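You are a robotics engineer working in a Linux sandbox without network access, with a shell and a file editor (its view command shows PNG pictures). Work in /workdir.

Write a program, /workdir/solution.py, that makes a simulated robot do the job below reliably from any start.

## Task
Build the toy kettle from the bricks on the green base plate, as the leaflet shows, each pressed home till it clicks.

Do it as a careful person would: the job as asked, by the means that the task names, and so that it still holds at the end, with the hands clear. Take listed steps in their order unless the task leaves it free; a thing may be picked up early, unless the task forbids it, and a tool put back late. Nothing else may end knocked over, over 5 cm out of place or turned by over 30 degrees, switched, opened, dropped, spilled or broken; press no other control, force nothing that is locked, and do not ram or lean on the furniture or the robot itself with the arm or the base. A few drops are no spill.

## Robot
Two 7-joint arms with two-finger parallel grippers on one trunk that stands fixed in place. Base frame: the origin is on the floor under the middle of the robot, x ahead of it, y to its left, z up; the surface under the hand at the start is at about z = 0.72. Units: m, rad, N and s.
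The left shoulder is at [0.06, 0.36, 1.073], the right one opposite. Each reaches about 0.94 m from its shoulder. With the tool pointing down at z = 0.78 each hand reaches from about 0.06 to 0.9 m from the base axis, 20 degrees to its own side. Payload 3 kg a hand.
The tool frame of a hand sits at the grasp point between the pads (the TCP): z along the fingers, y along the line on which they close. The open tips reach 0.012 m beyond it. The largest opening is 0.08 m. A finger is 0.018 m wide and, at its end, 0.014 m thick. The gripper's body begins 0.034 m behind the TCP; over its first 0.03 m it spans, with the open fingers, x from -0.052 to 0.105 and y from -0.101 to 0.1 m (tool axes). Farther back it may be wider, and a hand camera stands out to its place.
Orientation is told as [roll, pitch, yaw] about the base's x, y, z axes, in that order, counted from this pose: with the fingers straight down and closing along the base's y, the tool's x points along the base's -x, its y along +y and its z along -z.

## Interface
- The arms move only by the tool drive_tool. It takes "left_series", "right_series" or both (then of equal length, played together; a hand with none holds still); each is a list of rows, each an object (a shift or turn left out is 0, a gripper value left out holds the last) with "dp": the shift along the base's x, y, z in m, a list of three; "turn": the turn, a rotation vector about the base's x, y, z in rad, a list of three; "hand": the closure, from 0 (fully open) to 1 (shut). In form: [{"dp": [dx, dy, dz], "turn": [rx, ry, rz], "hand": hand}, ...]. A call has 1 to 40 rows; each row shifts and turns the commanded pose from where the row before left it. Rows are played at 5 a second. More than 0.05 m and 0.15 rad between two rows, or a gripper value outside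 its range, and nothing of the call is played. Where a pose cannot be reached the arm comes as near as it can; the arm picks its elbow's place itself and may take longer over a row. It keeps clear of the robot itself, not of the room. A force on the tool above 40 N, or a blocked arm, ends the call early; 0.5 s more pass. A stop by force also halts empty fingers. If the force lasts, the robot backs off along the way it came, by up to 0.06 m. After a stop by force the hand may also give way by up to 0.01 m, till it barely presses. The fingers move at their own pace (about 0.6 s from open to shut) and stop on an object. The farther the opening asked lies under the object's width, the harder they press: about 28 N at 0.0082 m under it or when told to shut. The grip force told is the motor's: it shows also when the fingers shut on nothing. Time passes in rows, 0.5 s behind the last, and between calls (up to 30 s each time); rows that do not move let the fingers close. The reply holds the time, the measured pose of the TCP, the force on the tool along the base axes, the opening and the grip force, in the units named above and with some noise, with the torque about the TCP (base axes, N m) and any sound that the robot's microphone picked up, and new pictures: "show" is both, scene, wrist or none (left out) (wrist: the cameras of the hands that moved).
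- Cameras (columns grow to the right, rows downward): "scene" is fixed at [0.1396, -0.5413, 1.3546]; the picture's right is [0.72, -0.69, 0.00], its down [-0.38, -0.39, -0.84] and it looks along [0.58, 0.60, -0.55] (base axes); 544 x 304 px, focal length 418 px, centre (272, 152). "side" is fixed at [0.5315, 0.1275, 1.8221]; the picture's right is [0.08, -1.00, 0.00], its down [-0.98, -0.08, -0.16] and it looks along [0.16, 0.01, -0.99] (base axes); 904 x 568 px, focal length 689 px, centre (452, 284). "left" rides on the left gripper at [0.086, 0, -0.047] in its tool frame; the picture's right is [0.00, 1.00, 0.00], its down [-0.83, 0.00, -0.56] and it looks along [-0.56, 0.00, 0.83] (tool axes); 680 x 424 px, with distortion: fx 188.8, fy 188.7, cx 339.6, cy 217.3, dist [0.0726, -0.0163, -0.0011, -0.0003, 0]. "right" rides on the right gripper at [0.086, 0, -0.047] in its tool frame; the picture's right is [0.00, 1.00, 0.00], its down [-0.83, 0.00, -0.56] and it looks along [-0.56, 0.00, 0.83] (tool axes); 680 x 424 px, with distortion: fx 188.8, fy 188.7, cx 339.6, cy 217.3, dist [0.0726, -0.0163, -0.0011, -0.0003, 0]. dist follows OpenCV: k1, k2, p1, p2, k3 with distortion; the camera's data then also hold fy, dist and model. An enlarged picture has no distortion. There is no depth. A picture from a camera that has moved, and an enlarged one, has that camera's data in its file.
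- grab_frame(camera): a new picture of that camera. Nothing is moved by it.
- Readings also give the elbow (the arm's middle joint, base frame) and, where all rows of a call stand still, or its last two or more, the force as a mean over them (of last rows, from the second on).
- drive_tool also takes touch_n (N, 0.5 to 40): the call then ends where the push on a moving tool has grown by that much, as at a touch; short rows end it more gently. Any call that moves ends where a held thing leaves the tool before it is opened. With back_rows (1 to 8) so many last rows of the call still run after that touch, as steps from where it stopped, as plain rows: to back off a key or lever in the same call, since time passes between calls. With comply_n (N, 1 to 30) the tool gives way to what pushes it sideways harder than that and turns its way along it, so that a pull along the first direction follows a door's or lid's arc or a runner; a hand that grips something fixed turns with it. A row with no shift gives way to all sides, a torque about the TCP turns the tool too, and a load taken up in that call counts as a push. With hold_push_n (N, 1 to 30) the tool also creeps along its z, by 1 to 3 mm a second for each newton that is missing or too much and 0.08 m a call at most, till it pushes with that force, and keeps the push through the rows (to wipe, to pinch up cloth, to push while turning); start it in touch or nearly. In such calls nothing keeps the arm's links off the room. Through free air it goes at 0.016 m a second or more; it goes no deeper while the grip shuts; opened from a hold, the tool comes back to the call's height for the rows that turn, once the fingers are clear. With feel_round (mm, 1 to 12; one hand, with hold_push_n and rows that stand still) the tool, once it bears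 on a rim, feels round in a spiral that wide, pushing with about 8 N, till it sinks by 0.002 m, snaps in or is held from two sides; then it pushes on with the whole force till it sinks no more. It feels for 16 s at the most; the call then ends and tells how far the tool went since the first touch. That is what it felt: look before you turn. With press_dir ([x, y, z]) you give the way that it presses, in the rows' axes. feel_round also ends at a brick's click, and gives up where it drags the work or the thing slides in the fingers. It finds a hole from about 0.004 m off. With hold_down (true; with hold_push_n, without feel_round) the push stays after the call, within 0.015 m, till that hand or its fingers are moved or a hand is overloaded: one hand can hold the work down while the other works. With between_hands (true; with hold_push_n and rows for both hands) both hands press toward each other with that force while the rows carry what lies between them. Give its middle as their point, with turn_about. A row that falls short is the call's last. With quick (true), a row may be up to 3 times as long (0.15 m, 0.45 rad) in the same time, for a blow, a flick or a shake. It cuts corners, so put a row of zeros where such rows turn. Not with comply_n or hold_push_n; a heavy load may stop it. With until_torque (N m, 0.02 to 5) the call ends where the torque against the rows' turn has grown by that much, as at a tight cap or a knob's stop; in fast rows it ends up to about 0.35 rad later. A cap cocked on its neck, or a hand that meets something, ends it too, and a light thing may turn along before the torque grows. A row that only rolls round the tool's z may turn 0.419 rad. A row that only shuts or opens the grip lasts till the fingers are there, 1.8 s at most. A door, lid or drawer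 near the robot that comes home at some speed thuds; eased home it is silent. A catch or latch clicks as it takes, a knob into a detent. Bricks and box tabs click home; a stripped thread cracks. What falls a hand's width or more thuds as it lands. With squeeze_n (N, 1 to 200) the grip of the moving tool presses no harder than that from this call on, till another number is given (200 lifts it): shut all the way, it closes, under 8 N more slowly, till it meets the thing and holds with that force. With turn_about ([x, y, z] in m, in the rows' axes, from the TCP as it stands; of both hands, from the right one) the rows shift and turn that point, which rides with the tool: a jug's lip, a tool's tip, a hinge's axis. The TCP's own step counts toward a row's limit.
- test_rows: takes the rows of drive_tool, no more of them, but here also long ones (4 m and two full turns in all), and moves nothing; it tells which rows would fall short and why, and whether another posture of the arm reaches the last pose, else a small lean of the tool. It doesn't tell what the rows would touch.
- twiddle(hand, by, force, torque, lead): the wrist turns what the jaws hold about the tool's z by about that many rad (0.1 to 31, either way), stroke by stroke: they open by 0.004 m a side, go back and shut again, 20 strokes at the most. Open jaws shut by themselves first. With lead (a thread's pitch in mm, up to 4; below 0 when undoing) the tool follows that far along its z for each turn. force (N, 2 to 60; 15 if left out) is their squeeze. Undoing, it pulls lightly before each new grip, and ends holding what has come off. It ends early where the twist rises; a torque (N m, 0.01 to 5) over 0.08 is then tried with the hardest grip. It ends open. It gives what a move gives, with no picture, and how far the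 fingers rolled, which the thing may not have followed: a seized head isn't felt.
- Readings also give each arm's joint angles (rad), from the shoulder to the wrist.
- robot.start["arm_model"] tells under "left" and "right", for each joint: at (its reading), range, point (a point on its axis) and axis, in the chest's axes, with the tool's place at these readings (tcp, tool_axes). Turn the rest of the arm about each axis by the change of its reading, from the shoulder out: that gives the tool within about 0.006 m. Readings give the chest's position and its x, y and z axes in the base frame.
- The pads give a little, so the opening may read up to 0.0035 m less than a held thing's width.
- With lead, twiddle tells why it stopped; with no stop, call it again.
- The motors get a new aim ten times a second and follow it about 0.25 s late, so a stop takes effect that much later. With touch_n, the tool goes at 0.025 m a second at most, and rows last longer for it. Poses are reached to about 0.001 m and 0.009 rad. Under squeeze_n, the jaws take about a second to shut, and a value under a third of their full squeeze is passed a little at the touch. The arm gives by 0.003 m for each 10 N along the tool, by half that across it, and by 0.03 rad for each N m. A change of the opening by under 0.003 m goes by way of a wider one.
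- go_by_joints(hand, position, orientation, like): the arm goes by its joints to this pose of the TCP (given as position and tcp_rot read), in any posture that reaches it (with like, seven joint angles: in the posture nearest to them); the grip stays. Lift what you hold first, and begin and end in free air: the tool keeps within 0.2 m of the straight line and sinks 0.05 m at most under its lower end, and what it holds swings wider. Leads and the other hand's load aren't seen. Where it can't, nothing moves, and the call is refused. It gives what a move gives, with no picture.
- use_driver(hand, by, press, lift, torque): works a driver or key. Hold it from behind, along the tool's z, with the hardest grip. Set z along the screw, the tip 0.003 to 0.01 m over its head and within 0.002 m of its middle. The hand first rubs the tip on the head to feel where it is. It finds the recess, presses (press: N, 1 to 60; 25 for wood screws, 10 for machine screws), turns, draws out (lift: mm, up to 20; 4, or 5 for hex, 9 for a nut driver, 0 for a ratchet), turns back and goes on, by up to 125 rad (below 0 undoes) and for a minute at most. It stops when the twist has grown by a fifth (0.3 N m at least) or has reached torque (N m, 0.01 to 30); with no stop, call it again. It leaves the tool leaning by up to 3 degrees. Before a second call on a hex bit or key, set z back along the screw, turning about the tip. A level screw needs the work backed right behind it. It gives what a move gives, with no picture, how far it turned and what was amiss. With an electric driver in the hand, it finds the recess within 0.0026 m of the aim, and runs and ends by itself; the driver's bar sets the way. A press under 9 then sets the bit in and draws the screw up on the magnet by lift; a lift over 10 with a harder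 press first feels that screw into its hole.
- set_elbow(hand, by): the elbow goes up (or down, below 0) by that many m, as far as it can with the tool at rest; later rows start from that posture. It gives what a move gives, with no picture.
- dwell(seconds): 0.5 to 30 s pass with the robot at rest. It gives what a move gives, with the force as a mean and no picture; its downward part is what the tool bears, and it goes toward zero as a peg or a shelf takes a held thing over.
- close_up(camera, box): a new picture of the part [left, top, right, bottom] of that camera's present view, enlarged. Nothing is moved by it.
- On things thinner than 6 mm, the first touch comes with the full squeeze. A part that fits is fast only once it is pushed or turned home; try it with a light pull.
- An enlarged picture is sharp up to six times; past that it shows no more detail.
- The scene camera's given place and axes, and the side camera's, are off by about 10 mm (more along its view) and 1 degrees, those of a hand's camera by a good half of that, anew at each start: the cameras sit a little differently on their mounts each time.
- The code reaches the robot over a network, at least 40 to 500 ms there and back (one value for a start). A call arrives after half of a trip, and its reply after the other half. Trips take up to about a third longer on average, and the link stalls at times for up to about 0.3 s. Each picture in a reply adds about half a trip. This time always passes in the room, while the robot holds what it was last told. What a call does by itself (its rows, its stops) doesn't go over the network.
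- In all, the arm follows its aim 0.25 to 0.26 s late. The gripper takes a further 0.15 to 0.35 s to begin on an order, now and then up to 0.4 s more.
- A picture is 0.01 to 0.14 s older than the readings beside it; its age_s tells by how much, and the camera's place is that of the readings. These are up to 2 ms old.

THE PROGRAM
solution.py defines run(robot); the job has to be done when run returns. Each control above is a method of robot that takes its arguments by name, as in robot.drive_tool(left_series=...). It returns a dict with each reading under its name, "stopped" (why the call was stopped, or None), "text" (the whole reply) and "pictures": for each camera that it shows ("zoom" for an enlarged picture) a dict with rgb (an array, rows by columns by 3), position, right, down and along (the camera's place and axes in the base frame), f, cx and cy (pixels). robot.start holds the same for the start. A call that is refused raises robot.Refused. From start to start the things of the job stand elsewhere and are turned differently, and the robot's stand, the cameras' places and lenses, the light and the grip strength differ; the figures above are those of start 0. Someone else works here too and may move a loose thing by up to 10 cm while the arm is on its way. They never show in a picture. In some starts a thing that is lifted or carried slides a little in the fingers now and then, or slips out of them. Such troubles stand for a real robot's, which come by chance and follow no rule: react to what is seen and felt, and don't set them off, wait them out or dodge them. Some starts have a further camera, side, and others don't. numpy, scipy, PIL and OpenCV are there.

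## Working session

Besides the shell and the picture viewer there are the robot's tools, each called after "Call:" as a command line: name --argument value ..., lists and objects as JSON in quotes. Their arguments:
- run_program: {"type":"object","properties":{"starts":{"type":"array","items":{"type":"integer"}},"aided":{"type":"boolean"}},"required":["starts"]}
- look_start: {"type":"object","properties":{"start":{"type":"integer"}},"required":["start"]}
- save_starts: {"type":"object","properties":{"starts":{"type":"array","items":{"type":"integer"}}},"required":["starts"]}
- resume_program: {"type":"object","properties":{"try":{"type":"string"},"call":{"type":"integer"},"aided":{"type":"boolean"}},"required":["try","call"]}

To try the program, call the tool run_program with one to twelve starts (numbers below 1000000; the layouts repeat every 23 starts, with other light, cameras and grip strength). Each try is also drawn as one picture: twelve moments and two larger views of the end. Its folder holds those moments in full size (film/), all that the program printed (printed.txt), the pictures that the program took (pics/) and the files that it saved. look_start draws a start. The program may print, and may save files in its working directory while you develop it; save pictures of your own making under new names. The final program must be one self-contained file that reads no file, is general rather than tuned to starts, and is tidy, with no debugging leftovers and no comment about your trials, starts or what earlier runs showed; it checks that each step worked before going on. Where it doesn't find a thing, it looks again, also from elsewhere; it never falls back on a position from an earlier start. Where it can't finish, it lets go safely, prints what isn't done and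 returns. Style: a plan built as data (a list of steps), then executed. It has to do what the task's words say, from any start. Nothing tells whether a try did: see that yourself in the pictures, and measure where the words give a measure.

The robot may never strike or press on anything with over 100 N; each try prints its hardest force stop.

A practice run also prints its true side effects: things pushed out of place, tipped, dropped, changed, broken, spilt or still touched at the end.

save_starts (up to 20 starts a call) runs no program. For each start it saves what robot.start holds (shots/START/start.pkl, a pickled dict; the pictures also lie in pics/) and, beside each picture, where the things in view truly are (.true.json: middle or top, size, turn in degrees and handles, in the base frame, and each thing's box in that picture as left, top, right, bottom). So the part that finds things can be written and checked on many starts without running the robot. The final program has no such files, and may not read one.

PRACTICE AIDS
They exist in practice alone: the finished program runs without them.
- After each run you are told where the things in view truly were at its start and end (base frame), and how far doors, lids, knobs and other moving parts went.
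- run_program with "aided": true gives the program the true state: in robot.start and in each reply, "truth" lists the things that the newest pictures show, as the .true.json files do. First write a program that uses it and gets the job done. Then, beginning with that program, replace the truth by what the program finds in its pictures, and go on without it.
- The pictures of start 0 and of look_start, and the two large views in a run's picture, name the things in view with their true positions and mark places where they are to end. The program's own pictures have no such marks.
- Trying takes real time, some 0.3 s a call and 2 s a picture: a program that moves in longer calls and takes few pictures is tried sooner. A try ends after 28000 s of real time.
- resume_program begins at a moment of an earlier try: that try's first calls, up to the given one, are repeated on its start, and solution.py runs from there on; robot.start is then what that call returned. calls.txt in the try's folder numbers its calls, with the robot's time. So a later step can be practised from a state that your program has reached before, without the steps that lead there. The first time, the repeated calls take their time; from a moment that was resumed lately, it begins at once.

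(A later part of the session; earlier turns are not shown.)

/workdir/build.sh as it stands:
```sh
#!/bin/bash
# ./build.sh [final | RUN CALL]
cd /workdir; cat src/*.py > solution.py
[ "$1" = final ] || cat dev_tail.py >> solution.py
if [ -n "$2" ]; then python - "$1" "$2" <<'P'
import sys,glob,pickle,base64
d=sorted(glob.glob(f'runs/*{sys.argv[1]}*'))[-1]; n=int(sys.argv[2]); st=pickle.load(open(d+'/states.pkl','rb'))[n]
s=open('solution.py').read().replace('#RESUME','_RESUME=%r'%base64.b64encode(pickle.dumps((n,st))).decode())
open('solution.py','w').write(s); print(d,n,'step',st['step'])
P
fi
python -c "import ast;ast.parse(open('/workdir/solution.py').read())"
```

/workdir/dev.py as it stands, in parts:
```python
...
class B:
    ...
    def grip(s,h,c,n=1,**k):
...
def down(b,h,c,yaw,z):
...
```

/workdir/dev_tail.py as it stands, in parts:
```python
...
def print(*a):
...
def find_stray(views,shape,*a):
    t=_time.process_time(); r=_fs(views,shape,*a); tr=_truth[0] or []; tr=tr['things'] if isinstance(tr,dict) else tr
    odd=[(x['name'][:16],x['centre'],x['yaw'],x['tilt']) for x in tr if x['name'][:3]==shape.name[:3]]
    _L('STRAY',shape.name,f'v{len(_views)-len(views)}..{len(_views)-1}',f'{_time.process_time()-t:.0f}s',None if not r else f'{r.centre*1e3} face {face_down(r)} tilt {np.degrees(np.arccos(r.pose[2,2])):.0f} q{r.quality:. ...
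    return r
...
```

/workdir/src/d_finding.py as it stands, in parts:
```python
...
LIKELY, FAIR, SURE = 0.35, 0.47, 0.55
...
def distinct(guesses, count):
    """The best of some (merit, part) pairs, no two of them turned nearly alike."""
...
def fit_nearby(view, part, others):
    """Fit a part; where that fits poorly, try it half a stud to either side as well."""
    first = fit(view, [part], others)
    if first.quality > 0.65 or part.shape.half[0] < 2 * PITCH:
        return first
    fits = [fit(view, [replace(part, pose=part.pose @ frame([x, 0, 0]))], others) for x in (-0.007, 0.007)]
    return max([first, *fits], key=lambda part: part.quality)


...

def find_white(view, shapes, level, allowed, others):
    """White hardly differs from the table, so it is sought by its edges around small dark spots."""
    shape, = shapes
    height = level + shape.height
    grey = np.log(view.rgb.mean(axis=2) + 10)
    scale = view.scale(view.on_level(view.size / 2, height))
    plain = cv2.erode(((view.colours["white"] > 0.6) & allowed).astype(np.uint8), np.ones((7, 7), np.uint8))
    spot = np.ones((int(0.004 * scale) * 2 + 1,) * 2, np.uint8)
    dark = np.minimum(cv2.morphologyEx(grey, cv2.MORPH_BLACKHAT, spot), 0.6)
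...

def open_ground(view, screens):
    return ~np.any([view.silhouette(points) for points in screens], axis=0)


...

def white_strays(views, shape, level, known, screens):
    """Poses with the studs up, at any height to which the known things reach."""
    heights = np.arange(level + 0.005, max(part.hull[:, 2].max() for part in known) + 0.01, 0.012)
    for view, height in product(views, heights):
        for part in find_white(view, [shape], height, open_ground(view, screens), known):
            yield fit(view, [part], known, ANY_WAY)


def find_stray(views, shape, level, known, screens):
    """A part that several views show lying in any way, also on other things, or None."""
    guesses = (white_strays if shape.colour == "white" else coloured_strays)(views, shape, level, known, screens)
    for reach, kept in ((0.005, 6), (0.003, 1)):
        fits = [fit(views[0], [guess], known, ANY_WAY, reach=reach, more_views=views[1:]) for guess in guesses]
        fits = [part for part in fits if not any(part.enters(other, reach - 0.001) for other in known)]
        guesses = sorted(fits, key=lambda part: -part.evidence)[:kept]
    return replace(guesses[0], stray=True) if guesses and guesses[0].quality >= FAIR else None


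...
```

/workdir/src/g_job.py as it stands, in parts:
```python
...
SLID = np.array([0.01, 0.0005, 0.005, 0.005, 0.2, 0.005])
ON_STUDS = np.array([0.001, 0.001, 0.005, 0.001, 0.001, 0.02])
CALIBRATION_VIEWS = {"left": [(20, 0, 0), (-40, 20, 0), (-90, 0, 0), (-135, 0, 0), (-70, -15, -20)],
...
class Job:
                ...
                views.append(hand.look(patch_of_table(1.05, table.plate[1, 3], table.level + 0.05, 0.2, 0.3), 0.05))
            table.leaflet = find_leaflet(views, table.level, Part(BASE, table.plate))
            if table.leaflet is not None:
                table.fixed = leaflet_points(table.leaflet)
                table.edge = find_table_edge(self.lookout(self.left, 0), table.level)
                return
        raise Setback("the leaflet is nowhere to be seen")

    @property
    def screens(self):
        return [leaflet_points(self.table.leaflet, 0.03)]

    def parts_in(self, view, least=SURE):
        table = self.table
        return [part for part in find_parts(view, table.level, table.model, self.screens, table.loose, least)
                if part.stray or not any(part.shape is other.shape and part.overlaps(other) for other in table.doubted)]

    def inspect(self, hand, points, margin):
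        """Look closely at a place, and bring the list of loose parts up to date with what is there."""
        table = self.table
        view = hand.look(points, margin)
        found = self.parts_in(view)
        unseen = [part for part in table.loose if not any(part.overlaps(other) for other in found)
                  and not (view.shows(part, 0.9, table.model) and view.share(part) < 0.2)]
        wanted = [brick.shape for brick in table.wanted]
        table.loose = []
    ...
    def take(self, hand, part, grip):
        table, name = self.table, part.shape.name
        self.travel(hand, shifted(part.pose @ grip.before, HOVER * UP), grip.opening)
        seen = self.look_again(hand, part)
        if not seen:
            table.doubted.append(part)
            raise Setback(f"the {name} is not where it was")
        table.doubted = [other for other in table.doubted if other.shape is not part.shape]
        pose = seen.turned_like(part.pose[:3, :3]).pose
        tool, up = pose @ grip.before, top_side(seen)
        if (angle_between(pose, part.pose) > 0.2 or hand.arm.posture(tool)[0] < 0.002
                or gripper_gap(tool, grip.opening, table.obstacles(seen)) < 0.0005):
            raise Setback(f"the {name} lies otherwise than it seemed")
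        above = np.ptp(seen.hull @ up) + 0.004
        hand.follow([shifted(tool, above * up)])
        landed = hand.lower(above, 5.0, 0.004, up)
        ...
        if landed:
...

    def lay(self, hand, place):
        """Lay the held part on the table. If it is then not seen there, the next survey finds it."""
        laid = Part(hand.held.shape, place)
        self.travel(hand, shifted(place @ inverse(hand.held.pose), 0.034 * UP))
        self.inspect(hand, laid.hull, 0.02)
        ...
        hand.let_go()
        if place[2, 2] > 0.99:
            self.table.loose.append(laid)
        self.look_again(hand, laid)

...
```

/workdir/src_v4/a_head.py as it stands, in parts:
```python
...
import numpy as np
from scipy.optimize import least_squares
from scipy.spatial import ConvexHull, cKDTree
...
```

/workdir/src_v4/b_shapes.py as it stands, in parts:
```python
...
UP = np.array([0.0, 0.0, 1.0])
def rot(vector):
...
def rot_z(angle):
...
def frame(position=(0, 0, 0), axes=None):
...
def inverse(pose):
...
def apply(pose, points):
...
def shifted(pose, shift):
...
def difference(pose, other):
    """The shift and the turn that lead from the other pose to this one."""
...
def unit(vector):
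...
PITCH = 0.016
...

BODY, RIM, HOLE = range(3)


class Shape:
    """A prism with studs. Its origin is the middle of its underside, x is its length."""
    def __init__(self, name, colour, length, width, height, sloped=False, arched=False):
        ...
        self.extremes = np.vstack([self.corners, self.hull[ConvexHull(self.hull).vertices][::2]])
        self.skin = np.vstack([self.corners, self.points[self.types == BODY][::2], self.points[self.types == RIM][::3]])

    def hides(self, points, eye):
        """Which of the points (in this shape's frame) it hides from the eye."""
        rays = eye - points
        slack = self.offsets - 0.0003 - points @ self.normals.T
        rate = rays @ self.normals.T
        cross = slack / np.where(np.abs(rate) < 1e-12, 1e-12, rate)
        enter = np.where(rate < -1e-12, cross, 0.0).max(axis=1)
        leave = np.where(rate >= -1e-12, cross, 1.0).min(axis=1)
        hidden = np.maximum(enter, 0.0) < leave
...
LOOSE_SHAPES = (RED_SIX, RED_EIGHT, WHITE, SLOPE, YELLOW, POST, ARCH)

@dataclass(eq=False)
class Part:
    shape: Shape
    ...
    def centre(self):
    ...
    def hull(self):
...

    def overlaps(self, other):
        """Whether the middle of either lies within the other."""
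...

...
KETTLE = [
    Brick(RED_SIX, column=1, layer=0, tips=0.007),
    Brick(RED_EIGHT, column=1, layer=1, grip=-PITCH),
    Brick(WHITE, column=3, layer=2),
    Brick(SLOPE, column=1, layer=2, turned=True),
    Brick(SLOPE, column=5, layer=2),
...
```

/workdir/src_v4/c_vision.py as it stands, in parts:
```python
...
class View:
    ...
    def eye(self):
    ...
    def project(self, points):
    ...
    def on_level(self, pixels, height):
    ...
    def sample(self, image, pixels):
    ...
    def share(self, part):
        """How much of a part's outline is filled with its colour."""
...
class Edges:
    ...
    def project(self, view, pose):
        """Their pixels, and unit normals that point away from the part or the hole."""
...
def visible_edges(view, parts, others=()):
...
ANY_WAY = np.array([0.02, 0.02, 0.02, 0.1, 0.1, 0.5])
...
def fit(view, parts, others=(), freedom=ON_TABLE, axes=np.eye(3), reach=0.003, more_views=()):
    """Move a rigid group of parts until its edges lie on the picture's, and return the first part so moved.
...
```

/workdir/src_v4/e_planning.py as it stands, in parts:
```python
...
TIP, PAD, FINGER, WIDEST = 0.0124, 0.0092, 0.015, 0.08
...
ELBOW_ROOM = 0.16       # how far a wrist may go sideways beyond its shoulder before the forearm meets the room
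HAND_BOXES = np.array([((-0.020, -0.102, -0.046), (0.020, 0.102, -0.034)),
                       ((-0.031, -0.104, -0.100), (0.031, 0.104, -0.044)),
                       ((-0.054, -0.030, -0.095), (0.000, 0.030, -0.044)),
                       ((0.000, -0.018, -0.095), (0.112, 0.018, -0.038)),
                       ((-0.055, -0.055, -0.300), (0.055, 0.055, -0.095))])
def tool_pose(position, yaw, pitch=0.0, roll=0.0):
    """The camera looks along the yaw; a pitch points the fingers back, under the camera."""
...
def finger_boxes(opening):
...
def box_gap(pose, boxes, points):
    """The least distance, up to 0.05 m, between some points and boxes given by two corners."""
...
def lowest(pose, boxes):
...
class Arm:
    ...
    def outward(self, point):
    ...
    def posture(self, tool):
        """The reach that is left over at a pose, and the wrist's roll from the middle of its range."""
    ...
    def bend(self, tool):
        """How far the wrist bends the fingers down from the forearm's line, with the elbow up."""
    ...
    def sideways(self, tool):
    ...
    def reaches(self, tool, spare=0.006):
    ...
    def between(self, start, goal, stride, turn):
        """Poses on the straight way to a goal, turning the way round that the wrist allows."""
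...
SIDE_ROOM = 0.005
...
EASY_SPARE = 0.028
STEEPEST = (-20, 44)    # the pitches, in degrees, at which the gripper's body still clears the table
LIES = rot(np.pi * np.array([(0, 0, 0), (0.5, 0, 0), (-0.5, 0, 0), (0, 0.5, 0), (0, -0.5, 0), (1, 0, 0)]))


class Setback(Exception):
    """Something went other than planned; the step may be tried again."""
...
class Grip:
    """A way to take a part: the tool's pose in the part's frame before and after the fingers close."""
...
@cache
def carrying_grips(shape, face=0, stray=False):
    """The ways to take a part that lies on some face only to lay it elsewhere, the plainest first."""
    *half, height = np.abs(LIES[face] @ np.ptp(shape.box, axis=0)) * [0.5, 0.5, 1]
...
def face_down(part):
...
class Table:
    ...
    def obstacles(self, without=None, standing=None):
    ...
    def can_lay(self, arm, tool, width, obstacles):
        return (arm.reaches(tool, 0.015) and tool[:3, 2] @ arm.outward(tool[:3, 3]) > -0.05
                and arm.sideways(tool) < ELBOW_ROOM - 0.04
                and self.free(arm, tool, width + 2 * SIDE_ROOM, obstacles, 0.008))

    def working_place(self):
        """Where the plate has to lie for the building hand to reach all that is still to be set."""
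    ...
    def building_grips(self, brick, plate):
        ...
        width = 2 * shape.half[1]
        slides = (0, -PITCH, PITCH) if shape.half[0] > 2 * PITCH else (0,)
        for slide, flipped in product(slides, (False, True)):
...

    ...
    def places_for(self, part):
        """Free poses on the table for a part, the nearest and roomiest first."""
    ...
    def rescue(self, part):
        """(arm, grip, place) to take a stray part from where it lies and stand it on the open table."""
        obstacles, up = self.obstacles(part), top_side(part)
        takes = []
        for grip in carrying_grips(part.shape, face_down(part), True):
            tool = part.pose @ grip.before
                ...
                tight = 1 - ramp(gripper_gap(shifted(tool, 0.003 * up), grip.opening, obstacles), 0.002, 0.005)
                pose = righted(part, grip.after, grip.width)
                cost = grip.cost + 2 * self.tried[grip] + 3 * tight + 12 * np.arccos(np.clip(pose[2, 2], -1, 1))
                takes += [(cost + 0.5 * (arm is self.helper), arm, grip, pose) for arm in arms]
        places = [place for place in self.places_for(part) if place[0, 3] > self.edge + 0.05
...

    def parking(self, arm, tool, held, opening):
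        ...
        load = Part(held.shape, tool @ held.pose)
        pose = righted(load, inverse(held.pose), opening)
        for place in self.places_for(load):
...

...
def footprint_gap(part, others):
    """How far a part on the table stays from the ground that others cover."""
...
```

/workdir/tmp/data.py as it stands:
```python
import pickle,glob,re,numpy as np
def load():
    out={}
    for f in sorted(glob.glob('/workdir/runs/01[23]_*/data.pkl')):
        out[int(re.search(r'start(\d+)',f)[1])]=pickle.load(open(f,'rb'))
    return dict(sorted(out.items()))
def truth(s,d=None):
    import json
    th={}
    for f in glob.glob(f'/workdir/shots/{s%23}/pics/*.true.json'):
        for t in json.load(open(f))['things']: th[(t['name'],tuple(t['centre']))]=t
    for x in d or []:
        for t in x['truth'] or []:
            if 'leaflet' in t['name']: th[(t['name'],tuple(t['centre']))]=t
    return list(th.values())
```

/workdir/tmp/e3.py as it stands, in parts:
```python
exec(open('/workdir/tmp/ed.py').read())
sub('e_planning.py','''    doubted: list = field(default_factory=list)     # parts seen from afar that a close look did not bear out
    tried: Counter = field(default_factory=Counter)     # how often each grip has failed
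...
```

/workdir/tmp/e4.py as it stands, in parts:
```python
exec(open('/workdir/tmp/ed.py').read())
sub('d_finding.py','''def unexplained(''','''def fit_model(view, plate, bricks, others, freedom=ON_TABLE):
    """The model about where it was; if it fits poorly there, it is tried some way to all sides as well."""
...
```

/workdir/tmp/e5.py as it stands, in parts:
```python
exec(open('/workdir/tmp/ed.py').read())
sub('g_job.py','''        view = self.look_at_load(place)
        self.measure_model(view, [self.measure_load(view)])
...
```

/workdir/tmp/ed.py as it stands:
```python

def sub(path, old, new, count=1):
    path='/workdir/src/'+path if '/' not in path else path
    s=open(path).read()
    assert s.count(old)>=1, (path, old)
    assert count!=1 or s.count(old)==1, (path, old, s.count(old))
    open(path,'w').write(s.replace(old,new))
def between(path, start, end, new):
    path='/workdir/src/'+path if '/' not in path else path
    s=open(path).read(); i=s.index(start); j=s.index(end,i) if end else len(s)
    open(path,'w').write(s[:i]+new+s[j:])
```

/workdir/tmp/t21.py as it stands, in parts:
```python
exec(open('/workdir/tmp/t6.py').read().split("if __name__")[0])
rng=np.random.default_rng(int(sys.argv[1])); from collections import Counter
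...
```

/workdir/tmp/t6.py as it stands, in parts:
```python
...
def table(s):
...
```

View /workdir/tmp/g.png

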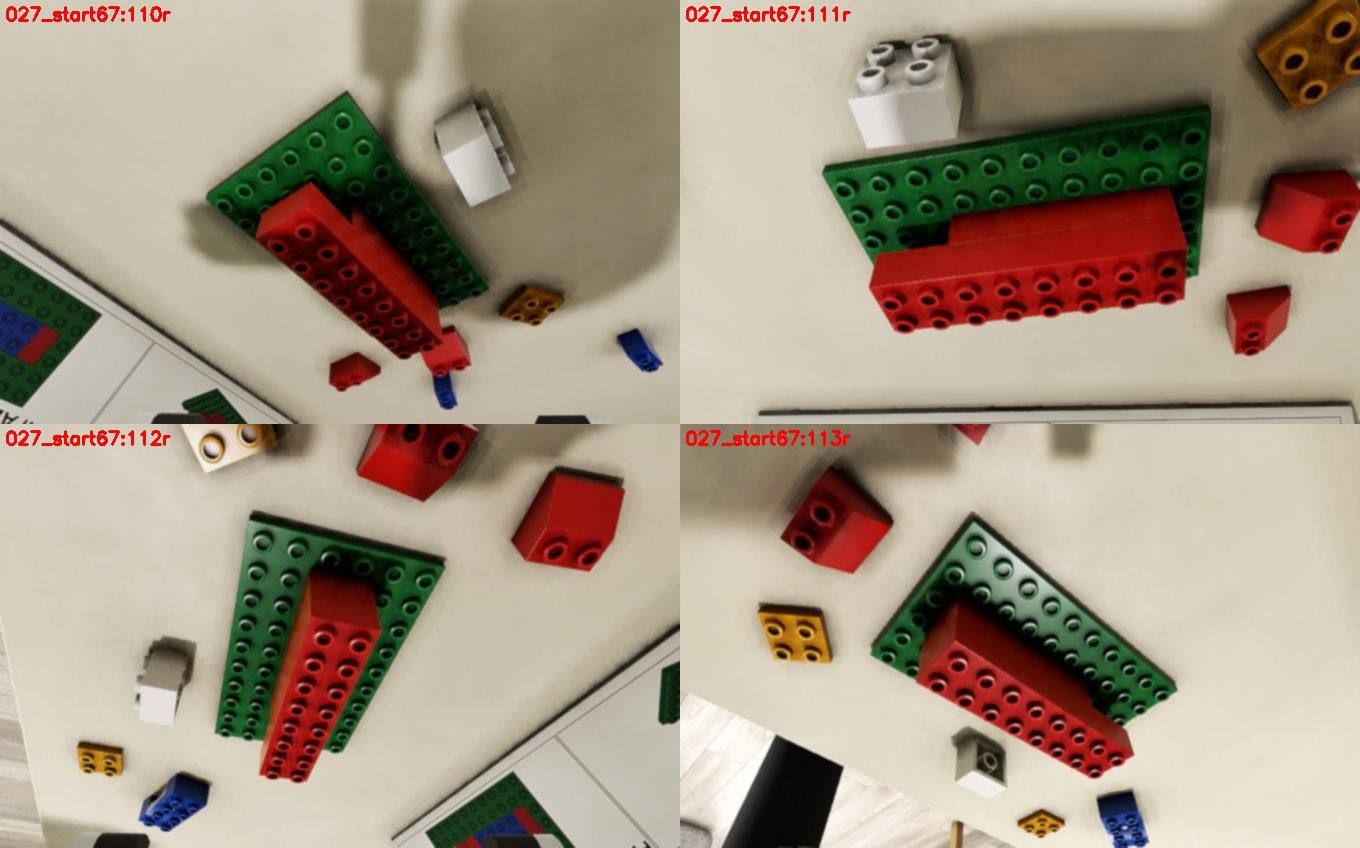

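```bash
cd /workdir; cat > tmp/ik.py <<'E'
exec(open('/workdir/tmp/vis.py').read())
import pickle
S=pickle.load(open('/workdir/shots/0/start.pkl','rb'))
def fk(side,q):
    m=S['arm_model'][side]; T=frame([0,0,1.073]); el=None
    for i,(a,p,x) in enumerate(zip(m['at'],m['point'],m['axis'])):
        T=T@frame(p,rot(unit(np.array(x))*(q[i]-a)))@frame(-np.array(p))
        if i==2: el=apply(T,m['point'][3])
    return T@frame(m['tcp'],np.array(m['tool_axes']).T),el
def track(side,poses,q):
    m=S['arm_model'][side]; R=np.array(m['range']); q=np.array(q,float); worst=9
    for P in poses:
        for _ in range(4):
            T,_e=fk(side,q); J=np.array([difference(fk(side,q+1e-5*np.eye(7)[i])[0],T)/1e-5 for i in range(7)]).T
            q=q+J.T@np.linalg.solve(J@J.T+1e-5*np.eye(6),difference(P,T))
        worst=min(worst,np.min(np.minimum(q-R[:,0],R[:,1]-q)))
    return q,worst,fk(side,q)[1]
if __name__=='__main__':
  arm=Arm('left',np.array([.06,.36,1.073])); q0=S['arm_model']['left']['at']; T0=fk('left',q0)[0]
  for xy in ((0.66,0.25),(0.76,0.3),(0.66,-0.05)):
    A=tool_pose([*xy,0.82],0); qa,_,_=track('left',arm.between(T0,A,0.03,0.1),q0)
    for pitch in (-46,60,76):
      out=[]
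      for yaw in range(-180,180,30):
        B=tool_pose([*xy,0.77],np.radians(yaw),np.radians(pitch)); 
        if arm.reaches(B,0.015) and B[:3,2]@arm.outward(B[:3,3])>-0.05 and arm.sideways(B)<0.12:
            q,w,el=track('left',arm.between(A,B,0.03,0.1),qa)
            out.append(f"   dir {np.degrees(np.arctan2(B[1,2],B[0,2])):4.0f} roll {arm.posture(B)[1]:5.2f} j7 {q[6]+.785:5.2f} bend {arm.bend(B):5.2f} j6 {q[5]:5.2f} j5 {q[4]:5.2f} margin {w:5.2f} el {el[1]:.2f} {el[2]:.2f}")
      print(xy,pitch); print('\n'.join(out))
E
python tmp/ik.py
```

```text
(0.66, 0.25) -46
   dir  -90 roll -1.02 j7 -1.00 bend  0.48 j6  0.55 j5 -0.03 margin  0.61 el 0.55 1.17
   dir  -60 roll -0.66 j7 -0.45 bend -0.25 j6 -0.03 j5 -0.25 margin  0.55 el 0.56 1.16
   dir   60 roll  2.49 j7  2.82 bend  0.24 j6  0.42 j5 -0.49 margin  0.04 el 0.13 1.21
(0.66, 0.25) 60
   dir   60 roll -0.51 j7  0.20 bend  0.21 j6  0.93 j5 -1.27 margin  0.93 el 0.21 1.24
   dir  -90 roll  2.02 j7  1.48 bend  0.59 j6  0.92 j5  0.93 margin  0.84 el 0.46 1.22
(0.66, 0.25) 76
   dir   60 roll -0.38 j7  0.30 bend  0.20 j6  1.14 j5 -1.30 margin  0.80 el 0.17 1.20
   dir  -90 roll  1.94 j7  1.40 bend  0.94 j6  1.12 j5  0.96 margin  0.69 el 0.49 1.17
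(0.76, 0.3) -46
   dir  -90 roll -1.03 j7 -1.06 bend  0.81 j6  0.85 j5  0.04 margin  0.51 el 0.51 1.13
   dir  -60 roll -0.68 j7 -0.66 bend  0.04 j6  0.24 j5 -0.04 margin  0.52 el 0.54 1.14
   dir  -30 roll -0.14 j7  0.12 bend -0.40 j6 -0.30 j5 -0.24 margin  0.27 el 0.48 1.16
   dir   30 roll  1.93 j7  2.03 bend -0.30 j6 -0.14 j5 -0.11 margin  0.44 el 0.16 1.15
   dir   60 roll  2.37 j7  2.57 bend  0.27 j6  0.45 j5 -0.31 margin  0.29 el 0.17 1.16
(0.76, 0.3) 60
   dir   60 roll -0.61 j7  0.01 bend  0.13 j6  0.84 j5 -1.20 margin  0.76 el 0.23 1.19
   dir  -90 roll  2.04 j7  1.67 bend  0.97 j6  1.14 j5  0.81 margin  0.61 el 0.45 1.14
   dir  -60 roll  2.25 j7  1.55 bend -0.20 j6  0.53 j5  1.18 margin  0.70 el 0.48 1.18
(0.76, 0.3) 76
   dir   60 roll -0.45 j7  0.14 bend -0.17 j6  1.01 j5 -1.26 margin  0.63 el 0.19 1.15
(0.66, -0.05) -46
   dir -120 roll -1.03 j7 -0.91 bend  0.90 j6  0.94 j5 -0.26 margin  0.32 el 0.36 1.08
   dir  -90 roll -0.67 j7 -0.40 bend  0.11 j6  0.33 j5 -0.42 margin  0.37 el 0.40 1.09
   dir  -60 roll -0.14 j7  0.50 bend -0.34 j6 -0.24 j5 -0.61 margin  0.34 el 0.32 1.15
   dir    0 roll  1.90 j7  2.56 bend -0.25 j6 -0.06 j5 -0.75 margin  0.31 el 0.08 1.16
   dir   30 roll  2.36 j7  2.77 bend  0.31 j6  0.59 j5 -0.72 margin  0.10 el 0.10 1.18
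(0.66, -0.05) 60
   dir   30 roll -0.63 j7 -0.02 bend  0.16 j6  0.96 j5 -1.36 margin  0.73 el 0.13 1.17
   dir -120 roll  2.04 j7  1.81 bend  1.06 j6  1.12 j5  0.54 margin  0.46 el 0.30 1.10
   dir  -90 roll  2.26 j7  1.80 bend -0.13 j6  0.40 j5  0.74 margin  0.52 el 0.36 1.13
(0.66, -0.05) 76
   dir   30 roll -0.46 j7  0.11 bend -0.16 j6  1.13 j5 -1.43 margin  0.62 el 0.10 1.14
   dir -120 roll  1.99 j7  1.77 bend  1.49 j6  1.32 j5  0.61 margin  0.28 el 0.31 1.05
```

```bash
cd /workdir; cat > tmp/e6.py <<'E'
exec(open('/workdir/tmp/ed.py').read())
# shapes: lies
sub('b_shapes.py','''        self.skin = np.vstack([self.corners, self.points[self.types == BODY][::2], self.points[self.types == RIM][::3]])
''','''        self.skin = np.vstack([self.corners, self.points[self.types == BODY][::2], self.points[self.types == RIM][::3]])
        self.long = length > 4
        self.lies = rot(np.radians(LIES if sloped else LIES[:ON_SLOPE]))

    def lying(self, face):
        """Its pose as it lies on one of its faces over the origin, and the room that it then takes."""
        turned = self.hull @ self.lies[face].T
        low, size = turned.min(axis=0), np.ptp(turned, axis=0)
        return frame(-low - size * [0.5, 0.5, 0], self.lies[face]), size
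''')
sub('b_shapes.py','''BODY, RIM, HOLE = range(3)
''','''BODY, RIM, HOLE = range(3)
UPRIGHT, ON_LEFT, ON_RIGHT, ON_FRONT, ON_BACK, ON_STUDS, ON_SLOPE = range(7)
LIES = [(0, 0, 0), (-90, 0, 0), (90, 0, 0), (0, 90, 0), (0, -90, 0), (180, 0, 0), (0, 139, 0)]
''')
sub('b_shapes.py','''    def overlaps(self, other):''','''    @property
    def face(self):
        """The face on which it most nearly lies."""
        return int(np.argmax(self.shape.lies[:, 2] @ self.pose[2, :3]))

    @property
    def top_side(self):
        return self.pose[:3, :3] @ self.shape.lies[self.face, 2]

    def overlaps(self, other):''')
s=open('/workdir/src/g_job.py').read().replace('ON_STUDS','SEATED'); open('/workdir/src/g_job.py','w').write(s)
sub('d_finding.py','part.shape.half[0] < 2 * PITCH','not part.shape.long')
sub('e_planning.py','slides = (0, -PITCH, PITCH) if shape.half[0] > 2 * PITCH else (0,)','slides = (0, -PITCH, PITCH) if shape.long else (0,)')
sub('e_planning.py','''STEEPEST = (-20, 44)    # the pitches, in degrees, at which the gripper's body still clears the table
LIES = rot(np.pi * np.array([(0, 0, 0), (0.5, 0, 0), (-0.5, 0, 0), (0, 0.5, 0), (0, -0.5, 0), (1, 0, 0)]))
''','''DEEPEST_GRIP = 0.034
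RELEASE_PITCHES = np.radians(np.arange(-46, 77, 2))
''')
between('e_planning.py','@cache\ndef carrying_grips','@dataclass\nclass Table','''@cache
def carrying_grips(shape, face=UPRIGHT, stray=False):
    """The ways to take a part that lies on some face only to lay it elsewhere, the plainest first."""
    lying, size = shape.lying(face)
    half, height = size[:2] / 2, size[2]
    long, thin = max(half) > 2 * PITCH, height < 0.012
    pitches = (-46, -26, -20) * (face != UPRIGHT) + (-12, 0, 12, 20, 28, 36, 44)
    skews = (0,) if long or height > DEEPEST_GRIP else (0, -15, 15, -28, 28)
    rolls = (0,) if thin or face != UPRIGHT else (0, -10, 10, -18, 18)
    lifts = [lift for lift in (0, 0.002, 0.006, 0.01) if lift < height - 0.008] if stray else (0,)
    grips = []
    for quarter in range(4):
        along, width = half[quarter % 2], 2 * half[1 - quarter % 2]
        room = max(along - 0.006 - 0.006 * long, 0.0)
        slides = np.linspace(-room, room, 7 if long else 3 if room > 0.005 else 1)
        on_toe = shape.sloped and abs((shape.lies[face].T @ rot_z(quarter * np.pi / 2))[0, 1]) > 0.5
        for slide, pitch, skew, roll in product(slides, pitches, skews, rolls):
            tilts, turn = np.radians([pitch, roll]), np.radians(skew)
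            extent = width * np.cos(turn) + 2 * along * abs(np.sin(turn)) + height * abs(np.sin(tilts[1]))
            opening = extent + 2 * SIDE_ROOM
            yaws = quarter * np.pi / 2 + np.array([turn, 0])
            poses = [tool_pose(rot_z(yaw) @ [slide, 0, 0], yaw, *tilts) for yaw in yaws]
            misses_toe = on_toe and (face >= ON_STUDS or poses[0][0, 1] * poses[0][2, 1] > 0.01)
            if opening > WIDEST or (roll and skew) or misses_toe:
                continue
            tips = max(0.0015 if thin or on_toe or roll else 0.003, height - DEEPEST_GRIP + 0.004)
            rise = tips - lowest(poses[0], finger_boxes(opening))
            cost = abs(pitch) / 12 + abs(skew) / 9 + abs(roll) / 3 + 1.5 * abs(slide) / max(along, 0.01) + 2 * on_toe
            for lift in lifts[:2 if on_toe or roll else None]:
                before, after = (inverse(lying) @ shifted(pose, (rise + lift) * UP) for pose in poses)
                if box_gap(after, HAND_BOXES, shape.skin) > 0.002:
                    grips.append(Grip(before, after, width, opening, cost + 100 * lift))
    return sorted(grips, key=lambda grip: grip.cost)


@cache
def release_costs(shape, hold):
    """For each pitch of a tool that has these axes in a part: how far from upright the part comes to rest."""
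    ups = np.array([tool_pose((0, 0, 0), 0, pitch)[2, :3] for pitch in RELEASE_PITCHES]) @ np.reshape(hold, (3, 3)).T
    arms, rolled = shape.hull - shape.corners.mean(axis=0) - [0, 0, 0.0005], ups
    for _ in range(150):
        rolled = unit(rolled + 0.02 * unit(np.cross(rolled, np.cross(arms[np.argmin(rolled @ arms.T, axis=1)], rolled))))
    faces = np.argmax(rolled @ shape.lies[:, 2].T, axis=1)
    turns_left = np.array([0, 1 + shape.long, 1 + shape.long, 1, 1, 2, 2])[faces]
    askew = np.arccos(np.clip(np.sum(ups * shape.lies[faces, 2], axis=1), -1, 1))
    return 15 * gaussian_filter1d(turns_left.astype(float), 2.5) + 4 * askew + 2 * np.abs(RELEASE_PITCHES) ** 2


def righted(part, hold, width):
    """(cost, pose over the origin) in which to let go a part that has the tool at hold, so that it rights itself."""
    cost, pose = 0.0, np.eye(4)
    if part.face != UPRIGHT:
        costs = release_costs(part.shape, tuple(hold[:3, :3].round(3).flat))
        cost, pose = costs.min(), tool_pose((0, 0, 0), 0, RELEASE_PITCHES[costs.argmin()]) @ inverse(hold)
    part, tool = Part(part.shape, pose), pose @ hold
    bottom = part.hull[:, 2].min()
    floor = min(bottom, lowest(tool, finger_boxes(width)), lowest(tool, HAND_BOXES) - 0.009)
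    return cost + 100 * (bottom - floor), shifted(pose, -np.r_[part.centre[:2], floor])


''')
sub('a_head.py','from scipy.optimize','from scipy.ndimage import gaussian_filter1d\nfrom scipy.optimize')
sub('e_planning.py','''                and arm.sideways(tool) < ELBOW_ROOM - 0.04
''','''                and arm.sideways(tool) < ELBOW_ROOM - 0.04 and arm.sign * tool[1, 2] > -0.55
''')
sub('e_planning.py','self.obstacles(part), top_side(part)','self.obstacles(part), part.top_side')
sub('e_planning.py','carrying_grips(part.shape, face_down(part), True)','carrying_grips(part.shape, part.face, True)')
sub('e_planning.py','''                pose = righted(part, grip.after, grip.width)
                cost = grip.cost + 2 * self.tried[grip] + 3 * tight + 12 * np.arccos(np.clip(pose[2, 2], -1, 1))
''','''                cost, pose = righted(part, grip.after, grip.width)
                cost += grip.cost + 2 * self.tried[grip] + 3 * tight
''')
sub('e_planning.py','pose = righted(load, inverse(held.pose), opening)','_, pose = righted(load, inverse(held.pose), opening)')
sub('g_job.py','pose @ grip.before, top_side(seen)','pose @ grip.before, seen.top_side')
sub('g_job.py','above = np.ptp(seen.hull @ up) + 0.004','above = min(np.ptp(seen.hull @ up), DEEPEST_GRIP) + 0.004')
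sub('g_job.py','''        if place[2, 2] > 0.99:
            self.table.loose.append(laid)
''','''        if laid.top_side[2] > 0.99 and laid.hull[:, 2].min() < self.table.level + 0.004:
            self.table.loose.append(laid)
''')
sub('g_job.py','''        laid = Part(hand.held.shape, place)
        self.travel''','''        laid = Part(hand.held.shape, place, stray=place[2, 2] < 0.99)
        self.travel''')
s=open('dev_tail.py').read().replace('face_down(r)','r.face'); open('dev_tail.py','w').write(s)
E
python tmp/e6.py; ./build.sh; cat > tmp/t24.py <<'E'
exec(open('/workdir/tmp/t6.py').read().split("if __name__")[0])
rng=np.random.default_rng(int(sys.argv[1]))
def settle(p):
    up=p.pose[2,:3].copy(); arms=p.shape.hull-p.shape.corners.mean(axis=0)
    for _ in range(300):
        low=arms[np.argmin(arms@up)]; up=unit(up+0.01*unit(low-(low@up)*up))
    return int(np.argmax(p.shape.lies[:,2]@up))
for shape in LOOSE_SHAPES:
  for face in range(1,len(shape.lies)):
    if face in(2,4) and not shape.sloped: continue
    t=table(int(rng.integers(23))); t.plate=t.working_place(); k=[b.shape for b in KETTLE].index(shape)
    for b in KETTLE[:k+1]: t.loose.remove(next(p for p in t.loose if p.shape is b.shape))
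    t.built=KETTLE[:k]; t.loose=[p for p in t.loose if footprint_gap(p,t.model)>0.01]
    while True:
        p=Part(shape,frame([*(t.plate[:2,3]+rng.uniform(-.15,.15,2)),0.72],rot_z(rng.uniform(0,7)))@shape.lying(face)[0],stray=True)
        if footprint_gap(p,t.model+t.loose)>0.01 and p.centre[0]>0.61: break
    msg=[]
    for step in range(4):
        t.loose.append(p); t0=time.time(); r=t.rescue(p); t.loose.remove(p)
        if not r: msg.append(f'NONE {p.centre}'); break
        arm,g,place=r; q=Part(shape,place,stray=True); f=settle(q)
        pit=lambda T:round(np.degrees(np.arctan2(T[2,0],-T[2,2])))
        msg.append(f'{arm.side[0]} {pit(p.pose@g.before)}>{pit(place@g.after)} tilt{np.degrees(np.arccos(place[2,2])):.0f} drop{(q.hull[:,2].min()-.72)*1e3:.0f} ->{f} ({time.time()-t0:.0f}s)')
        if f==0: break
        R=shape.lies[f]; ax=np.cross(place[:3,:3]@R[2],UP); turned=rot(unit(ax)*np.arccos(np.clip((place[:3,:3]@R[2])[2],-1,1)))@place[:3,:3]
        p=Part(shape,frame([*q.centre[:2],.72],turned@R.T)@shape.lying(f)[0],stray=True)
    print(shape.name[:14],face,' | '.join(msg))
E
(python tmp/t24.py 0 > tmp/o1.txt 2>&1 & python tmp/t6.py > tmp/o2.txt 2>&1; wait); cat tmp/o1.txt; grep -c . tmp/o2.txt; grep "FAIL\|!!\|Error" tmp/o2.txt; cut -c1-110 tmp/o2.txt | head -24
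```

```text
red two-by-six 1 r -20>68 tilt90 drop0 ->3 (1s) | l 0>58 tilt32 drop0 ->0 (1s)
red two-by-six 3 l -20>58 tilt12 drop3 ->0 (1s)
red two-by-six 5 NONE [0.88 0.25 0.73]
red two-by-eig 1 l -20>70 tilt90 drop0 ->3 (1s) | l 0>-46 tilt44 drop0 ->0 (1s)
red two-by-eig 3 l 0>58 tilt32 drop0 ->0 (1s)
red two-by-eig 5 r -26>72 tilt82 drop0 ->4 (0s) | l 0>58 tilt32 drop0 ->0 (1s)
white two-by-t 1 l -12>58 tilt20 drop11 ->0 (2s)
white two-by-t 3 l 0>58 tilt32 drop13 ->0 (4s)
white two-by-t 5 l -12>58 tilt110 drop12 ->4 (5s) | l 0>58 tilt32 drop13 ->0 (5s)
red sloped bri 1 l 0>58 tilt32 drop14 ->0 (4s)
red sloped bri 2 l 0>58 tilt32 drop14 ->0 (3s)
red sloped bri 3 l 0>58 tilt32 drop13 ->0 (5s)
red sloped bri 4 l 20>66 tilt44 drop15 ->0 (1s)
red sloped bri 5 l -12>58 tilt110 drop12 ->4 (3s) | l 0>58 tilt32 drop13 ->0 (3s)
red sloped bri 6 NONE [0.83 0.07 0.73]
yellow two-by- 1 l 0>58 tilt32 drop16 ->0 (3s)
yellow two-by- 3 l 12>58 tilt44 drop9 ->0 (1s)
yellow two-by- 5 l -20>70 tilt90 drop19 ->3 (1s) | l 0>58 tilt32 drop19 ->0 (2s)
blue one-by-tw 1 l 20>68 tilt42 drop25 ->0 (1s)
blue one-by-tw 3 NONE [0.85 0.02 0.73]
blue one-by-tw 5 r 36>-46 tilt98 drop36 ->2 (1s) | r -12>58 tilt20 drop7 ->0 (3s)
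blue arch bric 1 r 0>58 tilt32 drop18 ->0 (3s)
blue arch bric 3 l 0>58 tilt32 drop2 ->0 (1s)
blue arch bric 5 l -26>62 tilt92 drop4 ->3 (5s) | l -12>58 tilt20 drop4 ->0 (2s)
23
0 2s R:barch R:yy-two R:ry-six L:rlopedc1.0 R:wy-twoc1.0 ...........
1 1s R:ry-six R:yy-two R:wy-two R:barchc3.9 L:rlopedc5.0 ...........
2 2s L:barch R:wy-two R:ry-sixc3.3 L:rlopedc2.7 L:rlopedc7.6 drag52 ...........
3 2s R:ry-six R:barch L:rloped R:wy-twoc1.0 L:rlopedc2.7 L:rlopedc3.9 drag68 ...........
4 2s R:ry-six L:by-twoc0.3 R:wy-two R:barchc3.0 L:rlopedc3.7 L:rlopedc5.3 ...........
5 2s R:ry-six L:barch R:wy-twoc0.9 L:rlopedc1.0 L:rlopedc6.9 drag64 * ..........
6 2s L:by-two L:rlopedc0.9 R:wy-two R:ry-six L:rlopedc3.0 L:rlopedc4.3 drag72 ...........
7 1s R:barch R:ry-six R:wy-twoc1.0 L:rlopedc0.9 ...........
8 2s L:barch R:ry-sixc0.4 L:rloped L:rloped R:wy-twoc3.7 L:rlopedc6.0 drag52 ...........
9 1s R:yy-two L:yy-two R:barch R:ry-six R:wy-two drag32 ...........
10 1s R:ry-six R:wy-two L:rlopedc0.9 L:rlopedc3.0 drag76 ...........
11 2s R:yy-two R:barch R:ry-six R:wy-twoc1.7 L:rlopedc5.7 drag52 ...........
12 2s R:ry-six R:yy-two L:barch L:rloped R:wy-twoc1.0 L:barch L:reightc6.0 L:rlopedc2.0 drag60 ...........
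13 1s R:barch R:ry-sixc0.7 R:wy-twoc4.7 L:rlopedc4.3 ......* ....
14 1s R:ry-six R:barch R:wy-two L:rlopedc3.0 ...........
15 1s R:barch R:ry-six L:rlopedc2.7 R:wy-twoc3.7 L:rlopedc5.0 drag32 ...........
16 1s R:ry-six R:barch R:wy-twoc1.0 L:rlopedc2.3 ...........
17 1s R:ry-six L:by-two R:barch R:wy-two L:rlopedc3.3 drag32 ...........
18 1s R:yy-two R:wy-two R:ry-six L:rlopedc1.9 L:rlopedc5.3 ...........
19 1s R:ry-six R:barch R:wy-twoc2.3 L:rlopedc5.9 drag52 ...........
20 2s L:barch R:yy-two R:wy-two R:ry-six L:rlopedc3.6 L:rlopedc7.6 drag36 ...........
21 1s L:rlopedc0.9 R:barch R:ry-six L:rlopedc2.3 R:wy-twoc1.7 drag28 ...........
22 1s R:yy-two R:barch R:ry-six L:rlopedc0.9 R:wy-twoc1.7 L:rlopedc11.3 ...........
```

```bash
cd /workdir; cat > tmp/e7.py <<'E'
exec(open('/workdir/tmp/ed.py').read())
between('e_planning.py','@cache\ndef release_costs','@dataclass\nclass Table','''def turns_left(shape, face):
    """How many quarter turns in the fingers it takes to right a part that lies on a face."""
    return np.array([0, 1 + shape.long, 1 + shape.long, 1, 1, 2, 2], float)[face]


@cache
def righting_pitch(shape, hold):
    """(cost, pitch) at which a tool with these axes in a part lets it go, so that it falls on a better face."""
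    ups = np.array([tool_pose((0, 0, 0), 0, pitch)[2, :3] for pitch in RELEASE_PITCHES]) @ np.reshape(hold, (3, 3)).T
    arms, rolled = shape.hull - shape.corners.mean(axis=0), ups
    for _ in range(150):
        pivots = arms[np.argmin(rolled @ arms.T, axis=1)]
        rolled = unit(rolled + 0.02 * unit(np.cross(rolled, np.cross(pivots, rolled))))
    faces = np.argmax(rolled @ shape.lies[:, 2].T, axis=1)
    askew = np.arccos(np.clip(np.sum(ups * shape.lies[faces, 2], axis=1), -1, 1))
    steep = np.maximum(np.abs(RELEASE_PITCHES - 0.21) - 0.56, 0.0)
    costs = 15 * gaussian_filter1d(turns_left(shape, faces), 2.5) + 4 * askew + 8 * steep
    return costs.min(), RELEASE_PITCHES[costs.argmin()]


def releases(part, hold, width):
    """(cost, pose over the origin) to let go a part that has the tool at hold: tilted to right it, or as it lies."""
    shape = part.shape
    options = [(15 * turns_left(shape, part.face), frame(axes=shape.lies[part.face]))]
    if part.face != UPRIGHT:
        cost, pitch = righting_pitch(shape, tuple(hold[:3, :3].round(3).flat))
        options.insert(0, (cost, tool_pose((0, 0, 0), 0, pitch) @ inverse(hold)))
    for cost, pose in options:
        posed, tool = Part(shape, pose), pose @ hold
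        bottom = posed.hull[:, 2].min()
        floor = min(bottom, lowest(tool, finger_boxes(width)), lowest(tool, HAND_BOXES) - 0.009)
        yield cost + 100 * (bottom - floor), shifted(pose, -np.r_[posed.centre[:2], floor])


''')
between('e_planning.py','''                cost, pose = righted(part''','''    def sliding_touch''','''                takes += [(cost + grip.cost + 2 * self.tried[grip] + 3 * tight + 0.5 * (arm is self.helper), arm, grip, pose)
                          for (cost, pose), arm in product(releases(part, grip.after, grip.width), arms)]
        places = [place for place in self.places_for(part) if place[0, 3] > self.edge + 0.05
                  and self.builder.posture(place @ tool_pose([0, 0, TIP], 0))[0] > 0.03] if takes else []
        hopeless = set()
        for _, arm, grip, pose in sorted(takes, key=lambda take: take[0]):
            tool = pose @ grip.after
            if (arm, *tool[2, :2].round(2)) not in hopeless:
                hopeless.add((arm, *tool[2, :2].round(2)))
                for place in places:
                    if self.can_lay(arm, place @ tool, grip.width, obstacles):
                        return arm, grip, place @ pose
        return None

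    def parking(self, arm, tool, held, opening):
        """The nearest place at which a held part can be laid down."""
        obstacles = self.obstacles()
        load, hold = Part(held.shape, tool @ held.pose), inverse(held.pose)
        for (_, pose), place in product(releases(load, hold, opening), self.places_for(load)):
            if self.can_lay(arm, place @ pose @ hold, opening, obstacles):
                return place @ pose
        raise Setback(f"there is no room to lay the {held.shape.name} down")

''')
E
python tmp/e7.py; ./build.sh; (python tmp/t24.py 0 > tmp/o1.txt 2>&1 & python tmp/t24.py 1 > tmp/o2.txt 2>&1; wait); cat tmp/o1.txt tmp/o2.txt
```

```text
red two-by-six 1 r -20>62 tilt90 drop0 ->3 (1s) | l 0>44 tilt46 drop0 ->0 (1s)
red two-by-six 3 l -20>44 tilt26 drop0 ->0 (1s)
red two-by-six 5 NONE [0.88 0.25 0.73]
red two-by-eig 1 l -20>68 tilt90 drop0 ->3 (1s) | l 12>-20 tilt58 drop0 ->0 (1s)
red two-by-eig 3 l 0>44 tilt46 drop0 ->0 (1s)
red two-by-eig 5 r -26>72 tilt82 drop0 ->4 (0s) | l 0>44 tilt46 drop0 ->0 (1s)
white two-by-t 1 l -12>44 tilt34 drop0 ->0 (2s)
white two-by-t 3 l 0>44 tilt46 drop0 ->0 (4s)
white two-by-t 5 l -12>44 tilt124 drop0 ->4 (6s) | l 0>44 tilt46 drop0 ->0 (6s)
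red sloped bri 1 l 0>44 tilt46 drop0 ->0 (4s)
red sloped bri 2 l 0>44 tilt46 drop0 ->0 (3s)
red sloped bri 3 l 0>44 tilt46 drop0 ->0 (5s)
red sloped bri 4 l 20>62 tilt48 drop11 ->0 (1s)
red sloped bri 5 l -12>44 tilt124 drop0 ->4 (3s) | l 0>44 tilt46 drop0 ->0 (4s)
red sloped bri 6 NONE [0.83 0.07 0.73]
yellow two-by- 1 l 0>44 tilt46 drop0 ->0 (3s)
yellow two-by- 3 l 12>44 tilt58 drop0 ->0 (1s)
yellow two-by- 5 l -20>68 tilt92 drop17 ->3 (1s) | l 0>44 tilt46 drop1 ->0 (3s)
blue one-by-tw 1 l 20>62 tilt48 drop17 ->0 (1s)
blue one-by-tw 3 NONE [0.85 0.02 0.73]
blue one-by-tw 5 r 36>-20 tilt124 drop0 ->2 (1s) | l 0>44 tilt46 drop0 ->0 (3s)
blue arch bric 1 r 0>46 tilt44 drop2 ->0 (3s)
blue arch bric 3 l 0>44 tilt46 drop0 ->0 (1s)
blue arch bric 5 l -12>44 tilt124 drop0 ->1 (5s) | l 0>46 tilt44 drop0 ->0 (4s)
red two-by-six 1 r -20>62 tilt90 drop0 ->3 (1s) | l 0>44 tilt46 drop0 ->0 (1s)
red two-by-six 3 l 0>44 tilt46 drop0 ->0 (1s)
red two-by-six 5 NONE [0.87 0.11 0.73]
red two-by-eig 1 l -26>62 tilt90 drop0 ->4 (1s) | l 0>44 tilt46 drop0 ->0 (1s)
red two-by-eig 3 r 0>44 tilt46 drop0 ->0 (1s)
red two-by-eig 5 r -26>72 tilt82 drop0 ->4 (1s) | l 0>44 tilt46 drop0 ->0 (1s)
white two-by-t 1 l 0>44 tilt46 drop0 ->0 (4s)
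white two-by-t 3 l -26>44 tilt20 drop0 ->0 (1s)
white two-by-t 5 l -12>44 tilt124 drop0 ->3 (5s) | l 0>44 tilt46 drop0 ->0 (4s)
red sloped bri 1 l 28>28 tilt90 drop0 ->1 (1s) | l 0>44 tilt46 drop0 ->0 (4s)
red sloped bri 2 l 12>12 tilt90 drop0 ->2 (1s) | l 0>44 tilt46 drop0 ->0 (4s)
red sloped bri 3 l 0>44 tilt46 drop0 ->0 (5s)
red sloped bri 4 l -12>44 tilt34 drop0 ->0 (4s)
red sloped bri 5 l -12>44 tilt124 drop0 ->4 (3s) | l 0>44 tilt46 drop0 ->0 (5s)
red sloped bri 6 l -26>64 tilt49 drop7 ->0 (3s)
yellow two-by- 1 l 12>44 tilt58 drop0 ->0 (1s)
yellow two-by- 3 l 0>0 tilt90 drop0 ->3 (1s) | l 0>44 tilt46 drop0 ->0 (3s)
yellow two-by- 5 l 36>-46 tilt98 drop36 ->1 (1s) | l 0>44 tilt46 drop1 ->0 (3s)
blue one-by-tw 1 l 0>44 tilt46 drop0 ->0 (3s)
blue one-by-tw 3 l -20>44 tilt26 drop0 ->0 (4s)
blue one-by-tw 5 l 20>-34 tilt126 drop21 ->2 (1s) | l 0>44 tilt46 drop0 ->0 (2s)
blue arch bric 1 l -12>44 tilt34 drop0 ->0 (5s)
blue arch bric 3 l 44>72 tilt62 drop0 ->0 (0s)
blue arch bric 5 l -12>44 tilt124 drop0 ->2 (6s) | l 0>46 tilt44 drop2 ->0 (7s)
```

```bash
cd /workdir; cat > tmp/e8.py <<'E'
exec(open('/workdir/tmp/ed.py').read())
sub('e_planning.py','shape.hull - shape.corners.mean(axis=0), ups','shape.hull - shape.points[shape.types == BODY].mean(axis=0), ups')
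sub('e_planning.py','''    askew = np.arccos(np.clip(np.sum(ups * shape.lies[faces, 2], axis=1), -1, 1))
''','''    askew, rests = (np.arccos(np.clip(np.sum(up * shape.lies[faces, 2], axis=1), -1, 1)) for up in (ups, rolled))
''')
sub('e_planning.py','gaussian_filter1d(turns_left(shape, faces), 2.5) + 4 * askew','gaussian_filter1d(np.where(rests < 0.2, turns_left(shape, faces), 2.5), 3) + 6 * askew')
sub('e_planning.py','rolls = (0,) if thin or face != UPRIGHT else','rolls = (0,) if thin or height > DEEPEST_GRIP else')
between('d_finding.py','def find_white(','def open_ground','''def find_white(view, shapes, level, allowed, others, face=UPRIGHT):
    """White hardly differs from the table, so it is sought by its edges around small dark spots."""
    shape, = shapes
    lying, height = shape.lying(face)[0], level + shape.height
    grey = np.log(view.rgb.mean(axis=2) + 10)
    scale = view.scale(view.on_level(view.size / 2, height))
    plain = cv2.erode(((view.colours["white"] > 0.6) & allowed).astype(np.uint8), np.ones((7, 7), np.uint8))
    spot = np.ones((int(0.004 * scale) * 2 + 1,) * 2, np.uint8)
    dark = np.minimum(cv2.morphologyEx(grey, cv2.MORPH_BLACKHAT, spot), 0.6)
    dark = cv2.morphologyEx(dark, cv2.MORPH_OPEN, np.ones((int(0.0007 * scale) * 2 + 1,) * 2, np.uint8))
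    detail = cv2.GaussianBlur(dark * plain, (0, 0), 0.009 * scale)
    slopes = cv2.merge([cv2.Sobel(grey, cv2.CV_32F, *order) * plain / 8 for order in ((1, 0), (0, 1))])
    shifts = np.array(list(product(np.arange(-14, 15) * 0.001, repeat=2)))
    for _ in range(5):
        pixel = np.array(cv2.minMaxLoc(detail)[3])
        centre = view.on_level(pixel, height)
        cv2.circle(detail, pixel.tolist(), int(0.03 * view.scale(centre)), 0.0, -1)
        moves = shifts * view.scale(centre)
        guesses = []
        for yaw in np.radians(np.arange(0, 90, 7.5)):
            part = Part(shape, frame([*centre[:2], level], rot_z(yaw)) @ lying)
            edges = visible_edges(view, [part], others)
            if len(edges.points) > (100 if face == UPRIGHT else 60):
                pixels, normals = edges.project(view, part.pose)
                rise = np.sum(view.sample(slopes, pixels[None] + moves[:, None]) * normals, axis=2)
                merit = np.clip(np.where(edges.types == HOLE, 2 * rise, np.abs(rise)), -0.04, 0.04).mean(axis=1)
                moved = view.on_level(pixel + moves[merit.argmax()], height)
                guesses.append((merit.max(), replace(part, pose=shifted(part.pose, moved - centre))))
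        for _, part in distinct(guesses, 2 if face == UPRIGHT else 1):
            part = fit(view, [part], others, reach=0.002)
            holes = view.sample(dark, view.project(apply(part.pose, shape.tops))[None])[0]
            if view.share(part) > 0.6 and (np.sort(holes)[1] > 0.05 if face == UPRIGHT else part.quality > LIKELY):
                yield part


''')
between('d_finding.py','def white_strays(','def find_stray','''def white_strays(views, shape, level, known, screens):
    """Poses on any face near the table, and with the studs up at any height to which the known things reach."""
    heights = np.arange(level, max(part.hull[:, 2].max() for part in known) + 0.01, 0.0106)
    lies = [*product(heights, [UPRIGHT]), *product(heights[:2], range(1, len(shape.lies)))]
    for view, (height, face) in product(views, lies):
        for part in find_white(view, [shape], height, open_ground(view, screens), known, face):
            yield fit(view, [part], known, ANY_WAY)


''')
E
python tmp/e8.py; ./build.sh; python tmp/t20.py 027_start67 WHITE 110 111 112 113;  python tmp/t20.py 027_start67 WHITE 136 137 138 139; W=170 ./L 027_start72 | grep -A12 "search_fallen" | grep "look" | tr '\n' ' ' | cut -c1-900; grep -l "STRAY white" runs/02*/log.txt; grep -h "STRAY white" runs/027_start{64,69,71,73,74,75}/log.txt | cut -c1-220 | head
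```

```text
27.28492522239685
[684.71  81.36 735.82] [  1.79 -90.36   2.28] 0.6630343 176.4031
33.403430700302124
[684.61  81.36 735.46] [-68.17 -71.36  71.13] 0.64142686 194.88623
#64 look right v35 f360 #75 look right v38 f526 #87 look left v41 f535 #99 look right v44 f508 #111 look left v47 f531 #122 look left v50 f574 #133 look left v53 f463 #142 look left v56 f379 #209 look left v93 f291 #212 look right v94 f287 #215 look left v95 f480 #225 look left v99 f374 #252 look left v105 f344 #268 look left v110 f230 #279 look left v113 f342 #309 look left v119 f550 #347 look left v139 f550 #361 look left v145 f539 #392 look left v164 f542 #424 look left v184 f540 #456 look left v204 f550 #488 look left v224 f540 #502 look left v230 f543 
runs/027_start67/log.txt
runs/027_start71/log.txt
 436.3 #264   STRAY white two-by-two brick v102..105 10s [732.39  61.45 780.21] face 0 tilt 0 q0.77 e485 [('white two-by-two', [0.732, 0.062, 0.781], 91.0, 0)]
```

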